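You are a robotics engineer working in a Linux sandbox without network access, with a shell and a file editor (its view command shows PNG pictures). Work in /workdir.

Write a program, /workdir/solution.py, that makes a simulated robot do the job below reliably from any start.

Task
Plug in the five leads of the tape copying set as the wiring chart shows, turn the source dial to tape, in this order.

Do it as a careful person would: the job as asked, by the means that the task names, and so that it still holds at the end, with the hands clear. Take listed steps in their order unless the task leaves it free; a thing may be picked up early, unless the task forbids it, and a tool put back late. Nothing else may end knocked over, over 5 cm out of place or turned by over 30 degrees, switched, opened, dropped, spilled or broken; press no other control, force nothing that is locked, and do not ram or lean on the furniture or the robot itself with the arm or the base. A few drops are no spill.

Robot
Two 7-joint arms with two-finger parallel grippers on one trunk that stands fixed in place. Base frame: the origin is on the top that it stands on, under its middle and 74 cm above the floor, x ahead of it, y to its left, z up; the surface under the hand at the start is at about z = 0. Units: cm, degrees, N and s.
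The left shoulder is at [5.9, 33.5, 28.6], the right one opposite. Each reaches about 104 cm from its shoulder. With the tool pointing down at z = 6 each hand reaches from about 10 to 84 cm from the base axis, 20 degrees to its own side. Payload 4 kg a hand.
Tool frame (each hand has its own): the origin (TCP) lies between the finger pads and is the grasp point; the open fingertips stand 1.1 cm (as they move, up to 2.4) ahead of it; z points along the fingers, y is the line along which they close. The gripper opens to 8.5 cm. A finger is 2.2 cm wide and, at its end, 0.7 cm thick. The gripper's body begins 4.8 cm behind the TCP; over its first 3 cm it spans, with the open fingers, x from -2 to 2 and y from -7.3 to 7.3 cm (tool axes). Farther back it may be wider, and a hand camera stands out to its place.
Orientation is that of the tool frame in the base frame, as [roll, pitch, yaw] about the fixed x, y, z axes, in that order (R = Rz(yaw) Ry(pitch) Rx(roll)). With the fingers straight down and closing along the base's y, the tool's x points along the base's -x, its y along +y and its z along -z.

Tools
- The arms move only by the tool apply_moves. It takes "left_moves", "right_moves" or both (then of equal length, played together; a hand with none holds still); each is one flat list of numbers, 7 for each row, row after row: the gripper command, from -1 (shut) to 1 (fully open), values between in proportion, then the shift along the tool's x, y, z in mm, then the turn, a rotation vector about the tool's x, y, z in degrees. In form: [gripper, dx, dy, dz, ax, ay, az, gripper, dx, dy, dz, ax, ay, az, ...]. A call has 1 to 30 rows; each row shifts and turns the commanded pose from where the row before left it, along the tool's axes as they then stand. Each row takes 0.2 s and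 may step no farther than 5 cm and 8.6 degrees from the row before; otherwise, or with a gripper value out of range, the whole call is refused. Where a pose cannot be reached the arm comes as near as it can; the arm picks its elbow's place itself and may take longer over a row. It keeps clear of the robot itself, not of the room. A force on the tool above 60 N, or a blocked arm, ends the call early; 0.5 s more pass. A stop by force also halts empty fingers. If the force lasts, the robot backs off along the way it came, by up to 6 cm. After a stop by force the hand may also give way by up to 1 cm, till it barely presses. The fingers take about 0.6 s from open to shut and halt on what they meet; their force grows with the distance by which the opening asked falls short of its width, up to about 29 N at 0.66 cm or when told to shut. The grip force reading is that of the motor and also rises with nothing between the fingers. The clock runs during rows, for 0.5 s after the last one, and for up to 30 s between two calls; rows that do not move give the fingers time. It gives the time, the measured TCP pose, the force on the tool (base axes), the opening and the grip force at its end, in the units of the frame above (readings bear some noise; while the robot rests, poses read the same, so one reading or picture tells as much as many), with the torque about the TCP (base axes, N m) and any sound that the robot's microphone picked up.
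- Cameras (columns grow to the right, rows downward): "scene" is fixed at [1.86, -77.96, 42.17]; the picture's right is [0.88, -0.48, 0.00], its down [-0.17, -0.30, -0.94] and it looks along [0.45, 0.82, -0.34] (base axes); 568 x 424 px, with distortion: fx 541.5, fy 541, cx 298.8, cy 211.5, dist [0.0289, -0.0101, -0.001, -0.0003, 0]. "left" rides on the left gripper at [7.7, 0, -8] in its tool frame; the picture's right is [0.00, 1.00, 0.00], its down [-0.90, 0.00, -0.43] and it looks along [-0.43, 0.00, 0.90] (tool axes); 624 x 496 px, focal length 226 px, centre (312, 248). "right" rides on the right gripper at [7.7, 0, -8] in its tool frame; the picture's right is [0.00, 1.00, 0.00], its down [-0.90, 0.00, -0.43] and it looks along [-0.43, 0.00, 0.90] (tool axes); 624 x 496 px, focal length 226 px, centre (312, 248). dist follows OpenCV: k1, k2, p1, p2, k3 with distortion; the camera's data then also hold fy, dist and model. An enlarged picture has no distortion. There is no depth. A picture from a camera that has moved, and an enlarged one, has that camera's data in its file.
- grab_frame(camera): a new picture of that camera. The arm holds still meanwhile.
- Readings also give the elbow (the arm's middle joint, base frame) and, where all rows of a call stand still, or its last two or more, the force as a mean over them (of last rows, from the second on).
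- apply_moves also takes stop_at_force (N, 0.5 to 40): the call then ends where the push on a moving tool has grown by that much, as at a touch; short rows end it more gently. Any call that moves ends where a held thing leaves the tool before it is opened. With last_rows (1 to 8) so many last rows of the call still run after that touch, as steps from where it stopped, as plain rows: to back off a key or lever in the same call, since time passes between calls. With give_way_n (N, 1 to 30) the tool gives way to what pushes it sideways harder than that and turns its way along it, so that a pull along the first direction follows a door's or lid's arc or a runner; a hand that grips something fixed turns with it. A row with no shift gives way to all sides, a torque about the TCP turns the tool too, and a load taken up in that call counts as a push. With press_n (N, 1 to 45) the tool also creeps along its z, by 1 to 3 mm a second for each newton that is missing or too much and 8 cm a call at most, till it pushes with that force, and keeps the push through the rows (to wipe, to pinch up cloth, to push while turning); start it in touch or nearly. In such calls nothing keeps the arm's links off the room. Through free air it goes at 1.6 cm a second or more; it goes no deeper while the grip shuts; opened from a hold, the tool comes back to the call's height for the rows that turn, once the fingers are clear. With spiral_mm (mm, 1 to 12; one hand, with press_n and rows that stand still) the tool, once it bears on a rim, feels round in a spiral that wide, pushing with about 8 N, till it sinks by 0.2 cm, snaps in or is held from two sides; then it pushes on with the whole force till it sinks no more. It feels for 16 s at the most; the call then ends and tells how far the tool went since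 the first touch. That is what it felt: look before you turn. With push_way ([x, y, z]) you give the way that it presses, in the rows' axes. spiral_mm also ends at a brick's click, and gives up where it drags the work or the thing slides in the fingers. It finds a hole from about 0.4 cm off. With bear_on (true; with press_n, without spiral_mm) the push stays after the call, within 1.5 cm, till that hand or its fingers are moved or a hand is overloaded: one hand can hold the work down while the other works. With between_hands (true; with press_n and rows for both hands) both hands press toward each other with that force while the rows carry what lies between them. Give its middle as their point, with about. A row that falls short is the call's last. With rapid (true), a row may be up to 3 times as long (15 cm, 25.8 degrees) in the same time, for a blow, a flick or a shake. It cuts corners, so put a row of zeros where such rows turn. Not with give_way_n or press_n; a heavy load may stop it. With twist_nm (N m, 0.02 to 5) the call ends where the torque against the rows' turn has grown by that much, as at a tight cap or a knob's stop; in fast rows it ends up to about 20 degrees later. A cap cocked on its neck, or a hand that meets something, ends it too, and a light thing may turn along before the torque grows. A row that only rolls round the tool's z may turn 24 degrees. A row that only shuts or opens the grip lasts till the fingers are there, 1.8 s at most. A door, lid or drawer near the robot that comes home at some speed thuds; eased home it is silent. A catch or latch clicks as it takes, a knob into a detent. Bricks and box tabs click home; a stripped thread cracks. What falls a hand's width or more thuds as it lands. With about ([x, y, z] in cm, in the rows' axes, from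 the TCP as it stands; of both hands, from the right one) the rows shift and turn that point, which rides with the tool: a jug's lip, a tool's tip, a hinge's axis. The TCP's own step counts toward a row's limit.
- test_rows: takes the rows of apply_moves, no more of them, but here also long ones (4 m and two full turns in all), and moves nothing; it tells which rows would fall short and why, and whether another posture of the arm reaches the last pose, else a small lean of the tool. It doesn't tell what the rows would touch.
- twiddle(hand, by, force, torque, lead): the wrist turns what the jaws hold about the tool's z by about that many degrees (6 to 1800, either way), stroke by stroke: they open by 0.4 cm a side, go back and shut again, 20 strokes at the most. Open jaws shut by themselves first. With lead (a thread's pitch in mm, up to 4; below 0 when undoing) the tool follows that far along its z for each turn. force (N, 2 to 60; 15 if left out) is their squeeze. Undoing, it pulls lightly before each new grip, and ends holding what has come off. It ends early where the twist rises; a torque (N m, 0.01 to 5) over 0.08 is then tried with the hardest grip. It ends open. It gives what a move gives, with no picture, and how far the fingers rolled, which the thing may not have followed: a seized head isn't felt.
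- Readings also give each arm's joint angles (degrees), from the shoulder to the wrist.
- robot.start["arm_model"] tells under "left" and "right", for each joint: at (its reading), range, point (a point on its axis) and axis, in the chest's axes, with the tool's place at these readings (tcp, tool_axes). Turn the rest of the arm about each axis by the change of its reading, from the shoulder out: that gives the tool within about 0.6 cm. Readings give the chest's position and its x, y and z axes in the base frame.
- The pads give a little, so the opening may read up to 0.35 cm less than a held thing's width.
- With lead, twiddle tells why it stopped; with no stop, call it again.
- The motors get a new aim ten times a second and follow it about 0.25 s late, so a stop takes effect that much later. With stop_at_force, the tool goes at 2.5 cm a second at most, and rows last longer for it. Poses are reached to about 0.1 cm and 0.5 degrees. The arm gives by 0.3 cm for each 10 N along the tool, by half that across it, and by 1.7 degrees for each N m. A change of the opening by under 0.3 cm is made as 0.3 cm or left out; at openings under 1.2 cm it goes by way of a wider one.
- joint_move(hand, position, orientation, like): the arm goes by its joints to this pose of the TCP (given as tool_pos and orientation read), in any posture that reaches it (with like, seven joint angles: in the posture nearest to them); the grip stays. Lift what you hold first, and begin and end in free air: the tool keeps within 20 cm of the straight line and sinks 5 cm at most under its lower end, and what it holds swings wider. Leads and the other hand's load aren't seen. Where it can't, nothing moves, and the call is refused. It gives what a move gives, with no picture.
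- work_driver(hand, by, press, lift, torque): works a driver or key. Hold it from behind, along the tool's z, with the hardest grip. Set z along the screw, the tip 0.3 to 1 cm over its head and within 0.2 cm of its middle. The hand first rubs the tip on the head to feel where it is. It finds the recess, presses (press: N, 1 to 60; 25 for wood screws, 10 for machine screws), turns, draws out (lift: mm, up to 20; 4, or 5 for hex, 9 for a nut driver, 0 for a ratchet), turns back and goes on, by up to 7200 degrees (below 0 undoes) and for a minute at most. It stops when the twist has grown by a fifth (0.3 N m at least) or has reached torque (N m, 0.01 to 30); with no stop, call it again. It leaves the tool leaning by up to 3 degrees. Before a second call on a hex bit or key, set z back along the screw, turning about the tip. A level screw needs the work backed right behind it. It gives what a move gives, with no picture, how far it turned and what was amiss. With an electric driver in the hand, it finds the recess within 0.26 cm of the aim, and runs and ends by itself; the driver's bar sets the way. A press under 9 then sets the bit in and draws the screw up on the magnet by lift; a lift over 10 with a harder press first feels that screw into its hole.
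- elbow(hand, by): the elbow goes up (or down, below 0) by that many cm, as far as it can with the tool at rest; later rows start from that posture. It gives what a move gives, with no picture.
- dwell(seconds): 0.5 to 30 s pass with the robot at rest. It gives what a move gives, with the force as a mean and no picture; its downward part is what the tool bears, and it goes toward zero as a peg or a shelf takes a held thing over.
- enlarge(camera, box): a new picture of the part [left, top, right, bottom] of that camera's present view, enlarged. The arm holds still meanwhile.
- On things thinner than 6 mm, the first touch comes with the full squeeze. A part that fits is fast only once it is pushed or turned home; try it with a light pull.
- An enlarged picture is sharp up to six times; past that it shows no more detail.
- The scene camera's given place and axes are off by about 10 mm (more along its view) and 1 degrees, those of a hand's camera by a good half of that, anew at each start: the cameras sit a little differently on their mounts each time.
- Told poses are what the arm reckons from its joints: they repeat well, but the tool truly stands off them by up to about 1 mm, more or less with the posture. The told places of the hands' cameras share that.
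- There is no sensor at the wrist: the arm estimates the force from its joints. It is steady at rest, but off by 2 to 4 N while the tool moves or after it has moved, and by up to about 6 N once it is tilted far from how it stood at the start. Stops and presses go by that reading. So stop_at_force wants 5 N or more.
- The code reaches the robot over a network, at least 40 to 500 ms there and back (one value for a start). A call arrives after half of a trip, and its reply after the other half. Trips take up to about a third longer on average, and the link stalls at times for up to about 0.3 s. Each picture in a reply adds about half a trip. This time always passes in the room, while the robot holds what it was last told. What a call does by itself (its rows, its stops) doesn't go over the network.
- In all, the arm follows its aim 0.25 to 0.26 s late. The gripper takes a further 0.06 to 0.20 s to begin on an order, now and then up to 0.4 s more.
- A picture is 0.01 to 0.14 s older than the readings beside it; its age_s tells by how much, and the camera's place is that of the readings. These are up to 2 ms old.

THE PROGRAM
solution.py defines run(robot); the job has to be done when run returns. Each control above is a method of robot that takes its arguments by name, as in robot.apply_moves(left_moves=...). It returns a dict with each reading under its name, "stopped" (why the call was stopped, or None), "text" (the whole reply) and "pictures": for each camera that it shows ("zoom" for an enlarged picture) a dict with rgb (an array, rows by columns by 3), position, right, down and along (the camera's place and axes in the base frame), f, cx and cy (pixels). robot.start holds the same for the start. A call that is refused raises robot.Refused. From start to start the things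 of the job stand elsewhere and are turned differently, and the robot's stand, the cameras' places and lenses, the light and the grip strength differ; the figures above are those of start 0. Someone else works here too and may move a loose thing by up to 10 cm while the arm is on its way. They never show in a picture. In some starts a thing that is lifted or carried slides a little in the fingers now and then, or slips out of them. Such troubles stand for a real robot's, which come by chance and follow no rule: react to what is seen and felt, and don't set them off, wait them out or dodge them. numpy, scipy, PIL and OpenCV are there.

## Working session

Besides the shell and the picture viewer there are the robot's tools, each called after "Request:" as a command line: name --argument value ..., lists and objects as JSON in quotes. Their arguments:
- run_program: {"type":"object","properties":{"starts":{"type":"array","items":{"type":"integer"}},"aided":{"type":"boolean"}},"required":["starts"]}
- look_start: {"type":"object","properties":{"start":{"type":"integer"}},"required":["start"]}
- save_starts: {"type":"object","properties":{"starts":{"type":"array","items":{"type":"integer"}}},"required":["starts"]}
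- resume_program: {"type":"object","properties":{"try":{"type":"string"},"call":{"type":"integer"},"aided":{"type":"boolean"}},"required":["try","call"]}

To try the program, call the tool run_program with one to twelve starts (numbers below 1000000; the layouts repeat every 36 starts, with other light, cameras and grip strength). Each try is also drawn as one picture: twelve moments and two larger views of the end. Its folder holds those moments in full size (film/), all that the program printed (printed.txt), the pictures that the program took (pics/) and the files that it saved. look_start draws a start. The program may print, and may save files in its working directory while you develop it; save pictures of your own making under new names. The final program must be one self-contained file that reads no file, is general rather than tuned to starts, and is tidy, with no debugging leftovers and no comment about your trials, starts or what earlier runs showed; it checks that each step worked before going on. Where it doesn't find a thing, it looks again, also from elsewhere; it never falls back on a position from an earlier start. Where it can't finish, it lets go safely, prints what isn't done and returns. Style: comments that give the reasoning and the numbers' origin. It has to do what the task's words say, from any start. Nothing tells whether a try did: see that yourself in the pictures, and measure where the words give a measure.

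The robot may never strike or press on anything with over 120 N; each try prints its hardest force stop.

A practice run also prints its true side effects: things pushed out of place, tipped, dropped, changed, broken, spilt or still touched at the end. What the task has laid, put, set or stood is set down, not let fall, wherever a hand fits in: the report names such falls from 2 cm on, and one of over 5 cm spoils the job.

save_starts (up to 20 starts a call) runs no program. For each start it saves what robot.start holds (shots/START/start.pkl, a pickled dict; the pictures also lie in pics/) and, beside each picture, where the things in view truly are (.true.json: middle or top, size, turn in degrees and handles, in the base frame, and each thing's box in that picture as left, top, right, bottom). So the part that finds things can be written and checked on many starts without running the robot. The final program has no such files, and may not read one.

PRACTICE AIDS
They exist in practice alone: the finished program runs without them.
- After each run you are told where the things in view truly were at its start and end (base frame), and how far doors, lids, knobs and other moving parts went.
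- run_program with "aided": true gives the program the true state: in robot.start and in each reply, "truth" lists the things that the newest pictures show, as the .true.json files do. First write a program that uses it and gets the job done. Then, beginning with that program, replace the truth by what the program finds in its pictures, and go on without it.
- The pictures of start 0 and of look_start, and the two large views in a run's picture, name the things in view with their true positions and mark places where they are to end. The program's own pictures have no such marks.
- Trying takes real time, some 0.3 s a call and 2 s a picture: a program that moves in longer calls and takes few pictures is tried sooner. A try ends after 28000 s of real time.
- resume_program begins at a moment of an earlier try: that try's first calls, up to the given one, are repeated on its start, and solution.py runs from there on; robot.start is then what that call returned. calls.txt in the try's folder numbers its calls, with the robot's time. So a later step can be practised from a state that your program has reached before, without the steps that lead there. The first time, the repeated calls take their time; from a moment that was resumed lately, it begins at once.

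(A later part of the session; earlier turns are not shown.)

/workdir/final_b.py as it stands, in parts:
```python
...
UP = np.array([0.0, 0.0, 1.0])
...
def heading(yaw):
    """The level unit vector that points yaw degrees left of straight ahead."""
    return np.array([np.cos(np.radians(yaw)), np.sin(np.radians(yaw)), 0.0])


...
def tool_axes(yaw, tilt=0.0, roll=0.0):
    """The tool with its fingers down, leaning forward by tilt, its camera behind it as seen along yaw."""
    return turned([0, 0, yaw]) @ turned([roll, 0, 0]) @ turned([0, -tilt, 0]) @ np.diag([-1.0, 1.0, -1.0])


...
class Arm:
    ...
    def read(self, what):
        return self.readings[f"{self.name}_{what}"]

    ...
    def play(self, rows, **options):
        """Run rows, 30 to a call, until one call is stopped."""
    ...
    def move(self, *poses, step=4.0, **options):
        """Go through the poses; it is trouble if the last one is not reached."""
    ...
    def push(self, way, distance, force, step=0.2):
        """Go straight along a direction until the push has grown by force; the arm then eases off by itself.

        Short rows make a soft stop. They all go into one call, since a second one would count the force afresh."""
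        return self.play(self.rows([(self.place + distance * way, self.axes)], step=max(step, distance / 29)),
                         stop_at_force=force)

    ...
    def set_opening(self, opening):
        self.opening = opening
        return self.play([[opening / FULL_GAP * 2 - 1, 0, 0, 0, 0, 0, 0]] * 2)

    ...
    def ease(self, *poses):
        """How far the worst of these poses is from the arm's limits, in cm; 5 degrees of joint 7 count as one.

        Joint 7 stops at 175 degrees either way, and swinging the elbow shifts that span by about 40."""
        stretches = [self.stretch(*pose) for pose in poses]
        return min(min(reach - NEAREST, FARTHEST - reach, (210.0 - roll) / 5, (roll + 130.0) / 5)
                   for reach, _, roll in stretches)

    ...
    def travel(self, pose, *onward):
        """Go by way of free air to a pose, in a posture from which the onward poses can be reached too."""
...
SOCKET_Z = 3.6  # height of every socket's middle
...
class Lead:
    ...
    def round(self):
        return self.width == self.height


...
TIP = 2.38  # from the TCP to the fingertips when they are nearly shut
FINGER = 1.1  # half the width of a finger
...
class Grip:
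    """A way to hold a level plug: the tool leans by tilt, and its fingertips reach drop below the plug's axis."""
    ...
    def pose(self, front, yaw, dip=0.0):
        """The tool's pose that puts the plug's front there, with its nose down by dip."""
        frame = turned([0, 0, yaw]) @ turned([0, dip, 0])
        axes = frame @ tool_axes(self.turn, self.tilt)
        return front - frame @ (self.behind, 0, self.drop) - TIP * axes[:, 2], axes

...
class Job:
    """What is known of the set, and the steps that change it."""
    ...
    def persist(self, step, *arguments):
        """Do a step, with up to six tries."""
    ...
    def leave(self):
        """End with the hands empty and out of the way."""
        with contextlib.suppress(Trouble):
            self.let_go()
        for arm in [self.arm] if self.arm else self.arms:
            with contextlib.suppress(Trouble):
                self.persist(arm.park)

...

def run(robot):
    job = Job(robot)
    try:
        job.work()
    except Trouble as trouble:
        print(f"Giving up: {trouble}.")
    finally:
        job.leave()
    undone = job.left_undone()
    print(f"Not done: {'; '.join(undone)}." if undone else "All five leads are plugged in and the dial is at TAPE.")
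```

Request:
run_program --starts '[9,0,1,2,3,5,7,8,10,13,14,15]' --aided true

```text
start 9: the program ran to its end; ended at 1161 s after 321 calls; force stops 0; side effects: none; picture: runs/040_start9/film.png
truly, at the start (base frame, cm): red lead middle [26.0, 27.7, 0.3]; red plug middle [37.8, 31.1, 0.6], turned -89.0 degrees; red plug middle [37.9, 24.7, 0.6], turned -89.0 degrees; yellow lead middle [26.8, 17.5, 0.3]; yellow plug middle [38.8, 18.2, 0.6], turned -102.0 degrees; yellow plug middle [37.5, 12.0, 0.6], turned -102.0 degrees; green lead middle [27.7, 3.9, 0.3]; green plug middle [39.8, 6.1, 0.6], turned -94.0 degrees; green plug middle [39.3, -0.3, 0.6], turned -94.0 degrees; white lead middle [27.9, -13.2, 0.3]; white plug middle [39.6, -9.5, 0.6], turned -87.0 degrees; white plug middle [39.9, -15.9, 0.6], turned -87.0 degrees; blue lead middle [20.5, -15.8, 0.4]; blue plug middle [32.5, -14.0, 0.5], turned -97.0 degrees; blue plug middle [31.6, -20.4, 0.5], turned -97.0 degrees; source dial middle [51.0, -7.0, 8.1], turned to 0.0 degrees (shut 0.0, open 120.0)
truly, at the end (base frame, cm): red lead middle [26.0, 27.7, 0.3]; red plug middle [37.8, 31.1, 0.6], turned -89.0 degrees; red plug middle [37.9, 24.7, 0.6], turned -89.0 degrees; yellow lead middle [26.8, 17.5, 0.3]; yellow plug middle [38.8, 18.2, 0.6], turned -102.0 degrees; yellow plug middle [37.5, 12.0, 0.6], turned -102.0 degrees; green lead middle [27.7, 3.9, 0.3]; green plug middle [39.8, 6.1, 0.6], turned -94.0 degrees; green plug middle [39.3, -0.3, 0.6], turned -94.0 degrees; white lead middle [27.9, -13.2, 0.3]; white plug middle [39.6, -9.5, 0.6], turned -87.0 degrees; white plug middle [39.9, -15.9, 0.6], turned -87.0 degrees; blue lead middle [20.5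, -15.8, 0.4]; blue plug middle [32.5, -14.0, 0.5], turned -97.0 degrees; blue plug middle [31.6, -20.4, 0.5], turned -97.0 degrees; source dial middle [50.2, -9.0, 8.1], turned to 0.0 degrees (shut 0.0, open 120.0)
truly, parts that move: source dial turns from 0 (shut) to 120 (open) degrees: 0 at the start, 0 to 0 on the way, 0 at the end
{(10, 4.8, 10): 120, (18, 4.8, 10): 120, (4, 5.3, 2): 120, (10, 3.1, 10): 90}

start 0: the program ran to its end; ended at 1149 s after 322 calls; force stops 0; side effects: none; picture: runs/040_start0/film.png
truly, at the start (base frame, cm): red lead middle [22.2, 26.8, 0.3]; red plug middle [34.3, 28.5, 0.6], turned -97.0 degrees; red plug middle [33.6, 22.2, 0.6], turned -97.0 degrees; yellow lead middle [22.0, 9.1, 0.3]; yellow plug middle [32.3, 15.4, 0.6], turned -74.0 degrees; yellow plug middle [34.1, 9.2, 0.6], turned -74.0 degrees; green lead middle [23.7, 0.2, 0.3]; green plug middle [35.6, 3.3, 0.6], turned -90.0 degrees; green plug middle [35.6, -3.1, 0.6], turned -90.0 degrees; white lead middle [27.1, -20.0, 0.2]; white plug middle [37.9, -17.0, 0.6], turned -75.0 degrees; white plug middle [39.5, -23.2, 0.6], turned -75.0 degrees; blue lead middle [21.0, -26.3, 0.3]; blue plug middle [32.8, -23.9, 0.5], turned -94.0 degrees; blue plug middle [32.3, -30.3, 0.5], turned -94.0 degrees; source dial middle [50.8, -6.9, 8.1], turned to 0.0 degrees (shut 0.0, open 120.0)
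truly, at the end (base frame, cm): red lead middle [22.2, 26.8, 0.3]; red plug middle [34.3, 28.5, 0.6], turned -97.0 degrees; red plug middle [33.6, 22.2, 0.6], turned -97.0 degrees; yellow lead middle [22.0, 9.1, 0.3]; yellow plug middle [32.3, 15.4, 0.6], turned -74.0 degrees; yellow plug middle [34.1, 9.2, 0.6], turned -74.0 degrees; green lead middle [23.7, 0.2, 0.3]; green plug middle [35.6, 3.3, 0.6], turned -90.0 degrees; green plug middle [35.6, -3.1, 0.6], turned -90.0 degrees; white lead middle [27.1, -20.0, 0.2]; white plug middle [37.9, -17.0, 0.6], turned -75.0 degrees; white plug middle [39.5, -23.2, 0.6], turned -75.0 degrees; blue lead middle [21.0, -26.3, 0.3]; blue plug middle [32.8, -23.9, 0.5], turned -94.0 degrees; blue plug middle [32.3, -30.3, 0.5], turned -94.0 degrees; source dial middle [50.8, -6.9, 8.1], turned to 0.0 degrees (shut 0.0, open 120.0)
truly, parts that move: source dial turns from 0 (shut) to 120 (open) degrees: 0 at the start, 0 to 0 on the way, 0 at the end
{(4, 5.3, 2): 120, (10, 3.1, 10): 120, (10, 4.8, 10): 120, (18, 4.8, 10): 90}

start 1: the program ran to its end; ended at 1143 s after 322 calls; force stops 0; side effects: none; picture: runs/040_start1/film.png
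truly, at the start (base frame, cm): red lead middle [29.2, 21.1, 0.3]; red plug middle [40.9, 25.0, 0.6], turned -87.0 degrees; red plug middle [41.2, 18.6, 0.6], turned -87.0 degrees; yellow lead middle [22.8, 7.1, 0.3]; yellow plug middle [32.9, 13.7, 0.6], turned -72.0 degrees; yellow plug middle [34.8, 7.6, 0.6], turned -72.0 degrees; green lead middle [25.3, -9.3, 0.3]; green plug middle [37.1, -5.9, 0.6], turned -89.0 degrees; green plug middle [37.2, -12.3, 0.6], turned -89.0 degrees; white lead middle [27.4, -28.4, 0.3]; white plug middle [37.8, -22.5, 0.6], turned -77.0 degrees; white plug middle [39.9, -28.4, 0.6], turned -75.0 degrees; blue lead middle [26.5, -30.9, 0.5]; blue plug middle [39.3, -33.0, 0.5], turned -109.0 degrees; blue plug middle [35.0, -38.1, 0.5], turned -109.0 degrees; source dial middle [51.3, -11.2, 8.1], turned to 0.0 degrees (shut 0.0, open 120.0)
truly, at the end (base frame, cm): red lead middle [29.2, 21.1, 0.3]; red plug middle [40.9, 25.0, 0.6], turned -87.0 degrees; red plug middle [41.2, 18.6, 0.6], turned -87.0 degrees; yellow lead middle [22.8, 7.1, 0.3]; yellow plug middle [32.9, 13.7, 0.6], turned -72.0 degrees; yellow plug middle [34.8, 7.6, 0.6], turned -72.0 degrees; green lead middle [25.3, -9.3, 0.3]; green plug middle [37.1, -5.9, 0.6], turned -89.0 degrees; green plug middle [37.2, -12.3, 0.6], turned -89.0 degrees; white lead middle [27.4, -28.4, 0.3]; white plug middle [37.8, -22.5, 0.6], turned -77.0 degrees; white plug middle [39.9, -28.4, 0.6], turned -75.0 degrees; blue lead middle [26.5, -30.9, 0.5]; blue plug middle [39.3, -33.0, 0.5], turned -109.0 degrees; blue plug middle [35.0, -38.1, 0.5], turned -109.0 degrees; source dial middle [51.3, -11.4, 8.1], turned to 0.0 degrees (shut 0.0, open 120.0)
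truly, parts that move: source dial turns from 0 (shut) to 120 (open) degrees: 0 at the start, 0 to 0 on the way, 0 at the end
{(4, 5.3, 2): 120, (10, 3.1, 10): 120, (10, 4.8, 10): 120, (18, 4.8, 10): 90}

start 2: the program ran to its end; ended at 1113 s after 321 calls; force stops 0; side effects: none; picture: runs/040_start2/film.png
truly, at the start (base frame, cm): red lead middle [29.2, 31.4, 0.3]; red plug middle [41.2, 34.0, 0.6], turned -93.0 degrees; red plug middle [41.0, 27.6, 0.6], turned -93.0 degrees; yellow lead middle [22.8, 10.5, 0.4]; yellow plug middle [33.2, 15.7, 0.6], turned 124.0 degrees; yellow plug middle [32.9, 6.6, 0.6], turned 60.0 degrees; green lead middle [26.5, -2.7, 0.3]; green plug middle [37.8, 0.2, 0.6], turned -91.0 degrees; green plug middle [38.8, -7.0, 0.6], turned -102.0 degrees; white lead middle [31.0, -19.0, 0.3]; white plug middle [42.8, -19.1, 0.6], turned -99.0 degrees; white plug middle [41.8, -25.5, 0.6], turned -99.0 degrees; blue lead middle [19.2, -32.2, 0.3]; blue plug middle [26.8, -22.9, 0.5], turned -54.0 degrees; blue plug middle [30.6, -28.1, 0.5], turned -54.0 degrees; source dial middle [51.6, -6.4, 8.1], turned to 0.0 degrees (shut 0.0, open 120.0)
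truly, at the end (base frame, cm): red lead middle [29.2, 31.4, 0.3]; red plug middle [41.2, 34.0, 0.6], turned -93.0 degrees; red plug middle [41.0, 27.6, 0.6], turned -93.0 degrees; yellow lead middle [22.8, 10.5, 0.4]; yellow plug middle [33.2, 15.7, 0.6], turned 124.0 degrees; yellow plug middle [32.9, 6.6, 0.6], turned 60.0 degrees; green lead middle [26.5, -2.7, 0.3]; green plug middle [37.8, 0.2, 0.6], turned -91.0 degrees; green plug middle [38.8, -7.0, 0.6], turned -102.0 degrees; white lead middle [31.0, -19.0, 0.3]; white plug middle [42.8, -19.1, 0.6], turned -99.0 degrees; white plug middle [41.8, -25.5, 0.6], turned -99.0 degrees; blue lead middle [19.2, -32.2, 0.3]; blue plug middle [26.8, -22.9, 0.5], turned -54.0 degrees; blue plug middle [30.6, -28.1, 0.5], turned -54.0 degrees; source dial middle [51.6, -6.4, 8.1], turned to 0.0 degrees (shut 0.0, open 120.0)
truly, parts that move: source dial turns from 0 (shut) to 120 (open) degrees: 0 at the start, 0 to 0 on the way, 0 at the end
{(10, 4.8, 10): 120, (18, 4.8, 10): 120, (4, 5.3, 2): 120, (10, 3.1, 10): 90}

start 3: the program ran to its end; ended at 1140 s after 306 calls; force stops 0; side effects: none; picture: runs/040_start3/film.png
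truly, at the start (base frame, cm): red lead middle [20.8, 22.1, 0.4]; red plug middle [32.7, 25.2, 0.6], turned -90.0 degrees; red plug middle [32.6, 18.9, 0.6], turned -91.0 degrees; yellow lead middle [27.3, 18.6, 0.3]; yellow plug middle [39.1, 21.3, 0.6], turned -92.0 degrees; yellow plug middle [38.8, 14.9, 0.6], turned -92.0 degrees; green lead middle [24.7, 4.0, 0.3]; green plug middle [35.8, 9.5, 0.6], turned -78.0 degrees; green plug middle [37.0, 3.3, 0.6], turned -78.0 degrees; white lead middle [22.5, -10.8, 0.3]; white plug middle [32.9, -4.2, 0.6], turned -73.0 degrees; white plug middle [34.8, -10.3, 0.6], turned -73.0 degrees; blue lead middle [20.1, -24.3, 0.3]; blue plug middle [29.2, -16.4, 0.5], turned -65.0 degrees; blue plug middle [32.0, -22.2, 0.5], turned -65.0 degrees; source dial middle [51.2, -1.6, 8.1], turned to 0.0 degrees (shut 0.0, open 120.0)
truly, at the end (base frame, cm): red lead middle [20.8, 22.1, 0.4]; red plug middle [32.7, 25.2, 0.6], turned -90.0 degrees; red plug middle [32.6, 18.9, 0.6], turned -91.0 degrees; yellow lead middle [27.3, 18.6, 0.3]; yellow plug middle [39.1, 21.3, 0.6], turned -92.0 degrees; yellow plug middle [38.8, 14.9, 0.6], turned -92.0 degrees; green lead middle [24.7, 4.0, 0.3]; green plug middle [35.8, 9.5, 0.6], turned -78.0 degrees; green plug middle [37.0, 3.3, 0.6], turned -78.0 degrees; white lead middle [22.5, -10.8, 0.3]; white plug middle [32.9, -4.2, 0.6], turned -73.0 degrees; white plug middle [34.8, -10.3, 0.6], turned -73.0 degrees; blue lead middle [20.1, -24.3, 0.3]; blue plug middle [29.2, -16.4, 0.5], turned -65.0 degrees; blue plug middle [32.0, -22.2, 0.5], turned -65.0 degrees; source dial middle [51.2, -1.6, 8.1], turned to 0.0 degrees (shut 0.0, open 120.0)
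truly, parts that move: source dial turns from 0 (shut) to 120 (open) degrees: 0 at the start, 0 to 0 on the way, 0 at the end
{(10, 3.1, 10): 120, (10, 4.8, 10): 120, (18, 4.8, 10): 90, (4, 5.3, 2): 90}

start 5: the program ran to its end; ended at 1125 s after 322 calls; force stops 0; side effects: none; picture: runs/040_start5/film.png
truly, at the start (base frame, cm): red lead middle [19.4, 13.7, 0.3]; red plug middle [30.8, 18.5, 0.6], turned -82.0 degrees; red plug middle [31.6, 12.1, 0.6], turned -82.0 degrees; yellow lead middle [24.9, 1.2, 0.3]; yellow plug middle [35.8, 6.4, 0.6], turned -80.0 degrees; yellow plug middle [36.9, 0.2, 0.6], turned -80.0 degrees; green lead middle [26.2, -17.7, 0.3]; green plug middle [36.7, -11.2, 0.6], turned -72.0 degrees; green plug middle [38.5, -17.3, 0.6], turned -77.0 degrees; white lead middle [23.7, -21.6, 0.4]; white plug middle [36.6, -23.9, 0.6], turned -107.0 degrees; white plug middle [31.7, -30.4, 0.6], turned -120.0 degrees; blue lead middle [23.0, -34.0, 0.3]; blue plug middle [35.0, -35.3, 0.5], turned -112.0 degrees; blue plug middle [32.6, -41.3, 0.5], turned -112.0 degrees; source dial middle [52.8, -18.1, 8.1], turned to 0.0 degrees (shut 0.0, open 120.0)
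truly, at the end (base frame, cm): red lead middle [19.4, 13.7, 0.3]; red plug middle [30.8, 18.5, 0.6], turned -82.0 degrees; red plug middle [31.6, 12.1, 0.6], turned -82.0 degrees; yellow lead middle [24.9, 1.2, 0.3]; yellow plug middle [35.8, 6.4, 0.6], turned -80.0 degrees; yellow plug middle [36.9, 0.2, 0.6], turned -80.0 degrees; green lead middle [26.2, -17.7, 0.3]; green plug middle [36.7, -11.2, 0.6], turned -72.0 degrees; green plug middle [38.5, -17.3, 0.6], turned -77.0 degrees; white lead middle [23.7, -21.6, 0.4]; white plug middle [36.6, -23.9, 0.6], turned -107.0 degrees; white plug middle [31.7, -30.4, 0.6], turned -120.0 degrees; blue lead middle [23.0, -34.0, 0.3]; blue plug middle [35.0, -35.3, 0.5], turned -112.0 degrees; blue plug middle [32.6, -41.3, 0.5], turned -112.0 degrees; source dial middle [52.5, -19.9, 8.1], turned to 0.0 degrees (shut 0.0, open 120.0)
truly, parts that move: source dial turns from 0 (shut) to 120 (open) degrees: 0 at the start, 0 to 0 on the way, 0 at the end
{(4, 5.3, 2): 120, (10, 3.1, 10): 120, (10, 4.8, 10): 120, (18, 4.8, 10): 90}

start 7: the program ran to its end; ended at 1112 s after 323 calls; force stops 0; side effects: none; picture: runs/040_start7/film.png
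truly, at the start (base frame, cm): red lead middle [28.2, 40.8, 0.3]; red plug middle [40.4, 42.4, 0.6], turned -97.0 degrees; red plug middle [39.6, 36.1, 0.6], turned -97.0 degrees; yellow lead middle [29.0, 15.8, 0.4]; yellow plug middle [38.5, 23.7, 0.6], turned -64.0 degrees; yellow plug middle [40.6, 17.8, 0.6], turned -68.0 degrees; green lead middle [23.0, 7.4, 0.4]; green plug middle [35.0, 7.3, 0.6], turned -108.0 degrees; green plug middle [33.9, 1.2, 0.6], turned -103.0 degrees; white lead middle [26.3, -12.7, 0.3]; white plug middle [37.1, -6.8, 0.6], turned -77.0 degrees; white plug middle [38.6, -13.1, 0.6], turned -77.0 degrees; blue lead middle [26.1, -23.4, 0.3]; blue plug middle [37.5, -19.5, 0.5], turned -87.0 degrees; blue plug middle [37.9, -25.9, 0.5], turned -87.0 degrees; source dial middle [52.6, -2.9, 8.1], turned to 0.0 degrees (shut 0.0, open 120.0)
truly, at the end (base frame, cm): red lead middle [28.2, 40.8, 0.3]; red plug middle [40.4, 42.4, 0.6], turned -97.0 degrees; red plug middle [39.6, 36.1, 0.6], turned -97.0 degrees; yellow lead middle [29.0, 15.8, 0.4]; yellow plug middle [38.5, 23.7, 0.6], turned -64.0 degrees; yellow plug middle [40.6, 17.8, 0.6], turned -68.0 degrees; green lead middle [23.0, 7.4, 0.4]; green plug middle [35.0, 7.3, 0.6], turned -108.0 degrees; green plug middle [33.9, 1.2, 0.6], turned -103.0 degrees; white lead middle [26.3, -12.7, 0.3]; white plug middle [37.1, -6.8, 0.6], turned -77.0 degrees; white plug middle [38.6, -13.1, 0.6], turned -77.0 degrees; blue lead middle [26.1, -23.4, 0.3]; blue plug middle [37.5, -19.5, 0.5], turned -87.0 degrees; blue plug middle [37.9, -25.9, 0.5], turned -87.0 degrees; source dial middle [52.6, -2.9, 8.1], turned to 0.0 degrees (shut 0.0, open 120.0)
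truly, parts that move: source dial turns from 0 (shut) to 120 (open) degrees: 0 at the start, 0 to 0 on the way, 0 at the end
{(18, 4.8, 10): 120, (4, 5.3, 2): 120, (10, 3.1, 10): 120, (10, 4.8, 10): 90}

start 8: the program ran to its end; ended at 1172 s after 343 calls; force stops 0; side effects: none; picture: runs/040_start8/film.png
truly, at the start (base frame, cm): red lead middle [23.3, 33.8, 0.3]; red plug middle [35.5, 32.2, 0.6], turned -112.0 degrees; red plug middle [33.0, 26.3, 0.6], turned -112.0 degrees; yellow lead middle [26.9, 21.7, 0.3]; yellow plug middle [38.2, 17.4, 0.6], turned -126.0 degrees; yellow plug middle [34.4, 12.2, 0.6], turned -126.0 degrees; green lead middle [25.8, -1.1, 0.4]; green plug middle [35.6, 6.5, 0.6], turned -62.0 degrees; green plug middle [37.9, 0.7, 0.6], turned -70.0 degrees; white lead middle [23.9, -2.1, 0.5]; white plug middle [36.2, -6.5, 0.6], turned -119.0 degrees; white plug middle [30.7, -11.6, 0.6], turned -129.0 degrees; blue lead middle [28.4, -23.1, 0.3]; blue plug middle [40.4, -24.7, 0.5], turned -113.0 degrees; blue plug middle [37.8, -30.6, 0.5], turned -113.0 degrees; source dial middle [52.9, -7.0, 8.1], turned to 0.0 degrees (shut 0.0, open 120.0)
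truly, at the end (base frame, cm): red lead middle [23.3, 33.8, 0.3]; red plug middle [35.5, 32.2, 0.6], turned -112.0 degrees; red plug middle [33.0, 26.3, 0.6], turned -112.0 degrees; yellow lead middle [26.9, 21.7, 0.3]; yellow plug middle [38.2, 17.4, 0.6], turned -126.0 degrees; yellow plug middle [34.4, 12.2, 0.6], turned -126.0 degrees; green lead middle [25.8, -1.1, 0.4]; green plug middle [35.6, 6.5, 0.6], turned -62.0 degrees; green plug middle [37.9, 0.7, 0.6], turned -70.0 degrees; white lead middle [23.9, -2.1, 0.5]; white plug middle [36.2, -6.5, 0.6], turned -119.0 degrees; white plug middle [30.7, -11.6, 0.6], turned -129.0 degrees; blue lead middle [28.4, -23.1, 0.3]; blue plug middle [40.4, -24.7, 0.5], turned -113.0 degrees; blue plug middle [37.8, -30.6, 0.5], turned -113.0 degrees; source dial middle [52.9, -7.0, 8.1], turned to 0.0 degrees (shut 0.0, open 120.0)
truly, parts that move: source dial turns from 0 (shut) to 120 (open) degrees: 0 at the start, 0 to 0 on the way, 0 at the end
{(10, 3.1, 10): 120, (10, 4.8, 10): 120, (18, 4.8, 10): 120, (4, 5.3, 2): 120}

start 10: the program ran to its end; ended at 1122 s after 322 calls; force stops 0; side effects: none; picture: runs/040_start10/film.png
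truly, at the start (base frame, cm): red lead middle [26.1, 29.7, 0.3]; red plug middle [38.4, 30.4, 0.6], turned -102.0 degrees; red plug middle [37.0, 24.1, 0.6], turned -102.0 degrees; yellow lead middle [21.8, 11.3, 0.3]; yellow plug middle [32.2, 17.5, 0.6], turned -74.0 degrees; yellow plug middle [33.9, 11.4, 0.6], turned -74.0 degrees; green lead middle [28.4, 1.3, 0.3]; green plug middle [40.7, 1.9, 0.6], turned -102.0 degrees; green plug middle [39.3, -4.4, 0.6], turned -102.0 degrees; white lead middle [27.3, -16.4, 0.3]; white plug middle [37.2, -9.2, 0.6], turned -69.0 degrees; white plug middle [39.5, -15.1, 0.6], turned -69.0 degrees; blue lead middle [24.1, -33.0, 0.3]; blue plug middle [34.3, -26.6, 0.5], turned -74.0 degrees; blue plug middle [36.2, -32.8, 0.5], turned -74.0 degrees; source dial middle [52.2, -6.5, 8.1], turned to 0.0 degrees (shut 0.0, open 120.0)
truly, at the end (base frame, cm): red lead middle [26.1, 29.7, 0.3]; red plug middle [38.4, 30.4, 0.6], turned -102.0 degrees; red plug middle [37.0, 24.1, 0.6], turned -102.0 degrees; yellow lead middle [21.8, 11.3, 0.3]; yellow plug middle [32.2, 17.5, 0.6], turned -74.0 degrees; yellow plug middle [33.9, 11.4, 0.6], turned -74.0 degrees; green lead middle [28.4, 1.3, 0.3]; green plug middle [40.7, 1.9, 0.6], turned -102.0 degrees; green plug middle [39.3, -4.4, 0.6], turned -102.0 degrees; white lead middle [27.3, -16.4, 0.3]; white plug middle [37.2, -9.2, 0.6], turned -69.0 degrees; white plug middle [39.5, -15.1, 0.6], turned -69.0 degrees; blue lead middle [24.1, -33.0, 0.3]; blue plug middle [34.3, -26.6, 0.5], turned -74.0 degrees; blue plug middle [36.2, -32.8, 0.5], turned -74.0 degrees; source dial middle [51.7, -8.2, 8.1], turned to 0.0 degrees (shut 0.0, open 120.0)
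truly, parts that move: source dial turns from 0 (shut) to 120 (open) degrees: 0 at the start, 0 to 0 on the way, 0 at the end
{(10, 3.1, 10): 120, (10, 4.8, 10): 120, (18, 4.8, 10): 120, (4, 5.3, 2): 90}

start 13: the program ran to its end; ended at 1172 s after 320 calls; force stops 0; side effects: none; picture: runs/040_start13/film.png
truly, at the start (base frame, cm): red lead middle [10.4, 9.1, 0.3]; red plug middle [22.1, 12.9, 0.6], turned -85.0 degrees; red plug middle [22.4, 6.5, 0.6], turned -87.0 degrees; yellow lead middle [22.3, 14.0, 0.3]; yellow plug middle [34.1, 11.8, 0.6], turned -116.0 degrees; yellow plug middle [31.3, 6.0, 0.6], turned -116.0 degrees; green lead middle [24.2, -10.3, 0.3]; green plug middle [36.4, -11.2, 0.6], turned -109.0 degrees; green plug middle [34.3, -17.2, 0.6], turned -109.0 degrees; white lead middle [20.8, -23.0, 0.3]; white plug middle [33.1, -21.9, 0.6], turned -100.0 degrees; white plug middle [32.0, -28.2, 0.6], turned -100.0 degrees; blue lead middle [22.5, -31.4, 0.3]; blue plug middle [34.5, -32.5, 0.5], turned -111.0 degrees; blue plug middle [32.2, -38.5, 0.5], turned -111.0 degrees; source dial middle [47.9, -17.0, 8.1], turned to 0.0 degrees (shut 0.0, open 120.0)
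truly, at the end (base frame, cm): red lead middle [10.4, 9.1, 0.3]; red plug middle [22.1, 12.9, 0.6], turned -85.0 degrees; red plug middle [22.4, 6.5, 0.6], turned -87.0 degrees; yellow lead middle [22.3, 14.0, 0.3]; yellow plug middle [34.1, 11.8, 0.6], turned -116.0 degrees; yellow plug middle [31.3, 6.0, 0.6], turned -116.0 degrees; green lead middle [24.2, -10.3, 0.3]; green plug middle [36.4, -11.2, 0.6], turned -109.0 degrees; green plug middle [34.3, -17.2, 0.6], turned -109.0 degrees; white lead middle [20.8, -23.0, 0.3]; white plug middle [33.1, -21.9, 0.6], turned -100.0 degrees; white plug middle [32.0, -28.2, 0.6], turned -100.0 degrees; blue lead middle [22.5, -31.4, 0.3]; blue plug middle [34.5, -32.5, 0.5], turned -111.0 degrees; blue plug middle [32.2, -38.5, 0.5], turned -111.0 degrees; source dial middle [47.9, -17.2, 8.1], turned to 0.0 degrees (shut 0.0, open 120.0)
truly, parts that move: source dial turns from 0 (shut) to 120 (open) degrees: 0 at the start, 0 to 0 on the way, 0 at the end
{(10, 3.1, 10): 120, (10, 4.8, 10): 120, (18, 4.8, 10): 120, (4, 5.3, 2): 90}

start 14: the program ran to its end; ended at 1162 s after 343 calls; force stops 0; side effects: none; picture: runs/040_start14/film.png
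truly, at the start (base frame, cm): red lead middle [21.9, 31.3, 0.3]; red plug middle [33.8, 28.3, 0.6], turned -119.0 degrees; red plug middle [30.7, 22.7, 0.6], turned -119.0 degrees; yellow lead middle [26.7, 13.3, 0.3]; yellow plug middle [38.9, 14.1, 0.6], turned -101.0 degrees; yellow plug middle [37.2, 7.8, 0.7], turned -98.0 degrees; green lead middle [29.7, 5.4, 0.3]; green plug middle [41.6, 2.8, 0.6], turned -116.0 degrees; green plug middle [38.8, -3.0, 0.6], turned -119.0 degrees; white lead middle [25.1, -9.7, 0.3]; white plug middle [36.9, -13.2, 0.6], turned -121.0 degrees; white plug middle [33.6, -18.7, 0.6], turned -121.0 degrees; blue lead middle [30.2, -30.9, 0.3]; blue plug middle [41.4, -26.5, 0.5], turned -84.0 degrees; blue plug middle [42.1, -32.8, 0.5], turned -84.0 degrees; source dial middle [52.9, -7.0, 8.1], turned to 0.0 degrees (shut 0.0, open 120.0)
truly, at the end (base frame, cm): red lead middle [21.9, 31.3, 0.3]; red plug middle [33.8, 28.3, 0.6], turned -119.0 degrees; red plug middle [30.7, 22.7, 0.6], turned -119.0 degrees; yellow lead middle [26.7, 13.3, 0.3]; yellow plug middle [38.9, 14.1, 0.6], turned -101.0 degrees; yellow plug middle [37.1, 7.8, 0.7], turned -98.0 degrees; green lead middle [29.7, 5.4, 0.3]; green plug middle [41.6, 2.8, 0.6], turned -116.0 degrees; green plug middle [38.8, -3.0, 0.6], turned -119.0 degrees; white lead middle [25.1, -9.7, 0.3]; white plug middle [36.9, -13.2, 0.6], turned -121.0 degrees; white plug middle [33.6, -18.7, 0.6], turned -121.0 degrees; blue lead middle [30.2, -30.9, 0.3]; blue plug middle [41.4, -26.5, 0.5], turned -84.0 degrees; blue plug middle [42.1, -32.8, 0.5], turned -84.0 degrees; source dial middle [52.9, -7.0, 8.1], turned to 0.0 degrees (shut 0.0, open 120.0)
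truly, parts that move: source dial turns from 0 (shut) to 120 (open) degrees: 0 at the start, 0 to 0 on the way, 0 at the end
{(10, 3.1, 10): 120, (10, 4.8, 10): 120, (18, 4.8, 10): 120, (4, 5.3, 2): 120}

start 15: the program ran to its end; ended at 1171 s after 333 calls; force stops 1, the hardest at 178 N; side effects: none; picture: runs/040_start15/film.png
truly, at the start (base frame, cm): red lead middle [21.2, 19.8, 0.3]; red plug middle [30.1, 28.9, 0.6], turned -61.0 degrees; red plug middle [32.5, 22.8, 0.6], turned -55.0 degrees; yellow lead middle [17.2, 10.5, 0.4]; yellow plug middle [26.9, 18.0, 0.6], turned -64.0 degrees; yellow plug middle [28.9, 12.2, 0.6], turned -66.0 degrees; green lead middle [20.1, -5.3, 0.3]; green plug middle [28.2, 4.0, 0.6], turned -56.0 degrees; green plug middle [31.7, -1.4, 0.6], turned -56.0 degrees; white lead middle [22.1, -18.9, 0.3]; white plug middle [31.7, -11.3, 0.6], turned -69.0 degrees; white plug middle [34.4, -17.2, 0.6], turned -67.0 degrees; blue lead middle [15.0, -21.7, 0.4]; blue plug middle [27.3, -23.3, 0.6], turned -111.0 degrees; blue plug middle [24.2, -28.7, 0.5], turned -108.0 degrees; source dial middle [46.8, -7.5, 8.1], turned to 0.0 degrees (shut 0.0, open 120.0)
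truly, at the end (base frame, cm): red lead middle [21.2, 19.8, 0.3]; red plug middle [30.1, 28.9, 0.6], turned -61.0 degrees; red plug middle [32.5, 22.8, 0.6], turned -55.0 degrees; yellow lead middle [17.2, 10.5, 0.4]; yellow plug middle [26.9, 18.0, 0.6], turned -64.0 degrees; yellow plug middle [28.9, 12.2, 0.6], turned -66.0 degrees; green lead middle [20.1, -5.3, 0.3]; green plug middle [28.2, 4.0, 0.6], turned -56.0 degrees; green plug middle [31.7, -1.4, 0.6], turned -56.0 degrees; white lead middle [22.1, -18.9, 0.3]; white plug middle [31.7, -11.3, 0.6], turned -69.0 degrees; white plug middle [34.4, -17.2, 0.6], turned -67.0 degrees; blue lead middle [15.0, -21.7, 0.4]; blue plug middle [27.3, -23.3, 0.6], turned -111.0 degrees; source dial middle [46.8, -7.5, 8.1], turned to 0.0 degrees (shut 0.0, open 120.0); small speaker middle [47.2, -33.7, 6.8], turned -85.0 degrees
truly, parts that move: source dial turns from 0 (shut) to 120 (open) degrees: 0 at the start, 0 to 0 on the way, 0 at the end
{(10, 4.8, 10): 120, (18, 4.8, 10): 120, (4, 5.3, 2): 120, (10, 3.1, 10): 69}
EVENT ((10, 3.1, 10), -3, 922.6, ' the force on the tool passed its limit at 178 N (', [-0.8, -4.5, 0.4])
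```

```bash
cd /workdir; cat > stress_tail.py <<'EOF'

# device, tilt, height of the tips, yaw mismatch
CONFIGS = [("disk drive", 4, 4.8, 2), ("small speaker", 10, 4.8, 6), ("disk drive", 10, 4.8, 6), ("small speaker", 18, 4.8, 6), ("small speaker", 5, 4.8, 2)]
BUDGET = 1500

def run(robot):
    job = Job(robot)
    rng = np.random.default_rng(int(abs(robot.start["left_tool_pos"][0] * 1000 + robot.start["right_tool_pos"][1] * 37000)))
    battery, player, converter, drive, speaker = job.devices.values()
    counts, events = collections.Counter(), []
    try:
        for arm in job.arms:
            job.persist(arm.park)
        job.persist(job.find_converter)
        job.persist(job.take_over, job.arms[1])
        job.persist(job.calibrate)
        job.persist(job.find_beside, drive, converter, -1)
        job.persist(job.find_beside, speaker, drive, -1)
        for device, label in ((converter, "MIC"), (speaker, "IN"), (drive, "DATA")):
            job.persist(job.settle, device, label)
        arm = job.arm
        k = int(rng.integers(5))
        while arm.readings["time"] < BUDGET:
            k += 1
            name, tilt, height, mismatch = config = CONFIGS[k % len(CONFIGS)]
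            device = job.devices[name]
            job.persist(job.measure, device, list(device.sockets)[0])
            ahead = heading(device.yaw)
            touch, axes = Grip(tilt, SOCKET_Z - height, FINGER).pose(device.front, device.yaw)
            place = touch - 1.0 * ahead
            if arm.ease((place, axes)) < 1:
                continue
            arm.travel((place + 4 * UP, axes), (place, axes), (place + 3 * ahead, axes))
            if arm.opening:
                arm.set_opening(0.0)
            arm.move((place, axes), step=1.0, stop_at_force=10)
            arm.push(ahead, 3.0, 12, step=0.12)
            contact = arm.place.copy()
            hit = False
            for _ in range(12):
                poses = []
                off = rng.uniform(-mismatch, mismatch)
                for _ in range(3):
                    tool = tool_axes(device.yaw + off + rng.uniform(-1, 1), tilt + rng.uniform(-0.5, 0.5), rng.uniform(-0.3, 0.3))
                    tip = contact + TIP * axes[:, 2] + rng.uniform(-0.2, 0.2) * heading(device.yaw + 90) + rng.uniform(-0.1, 0.1) * UP
                    base = tip - TIP * tool[:, 2] - 0.012 * abs(off) * ahead
                    poses += [(base - 0.25 * ahead, tool), (base + 1.2 * ahead, tool)]
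                poses.append((base - 0.25 * ahead, tool))
                rows = arm.rows(poses, step=0.4)
                reply = arm.play(rows[:30])
                counts[config[:2]] += 3
                if reply["stopped"]:
                    events.append((config, round(off), reply["time"], reply["stopped"][30:80], (arm.place - contact).round(1).tolist()))
                    hit = True
                    break
            arm.play(arm.rows([(arm.place - 1.5 * ahead, axes), (arm.place - 1.5 * ahead + 4 * UP, axes)]))
    except Trouble as trouble:
        print("trouble", trouble)
    finally:
        job.leave()
    print(dict(counts))
    for event in events:
        print("EVENT", event)
EOF
python3 - <<'EOF'
s=open('final_b.py').read()
s=s[:s.index('def run(robot):')]
open('solution.py','w').write(s+open('stress_tail.py').read())
EOF
```

```text
(no output)
```

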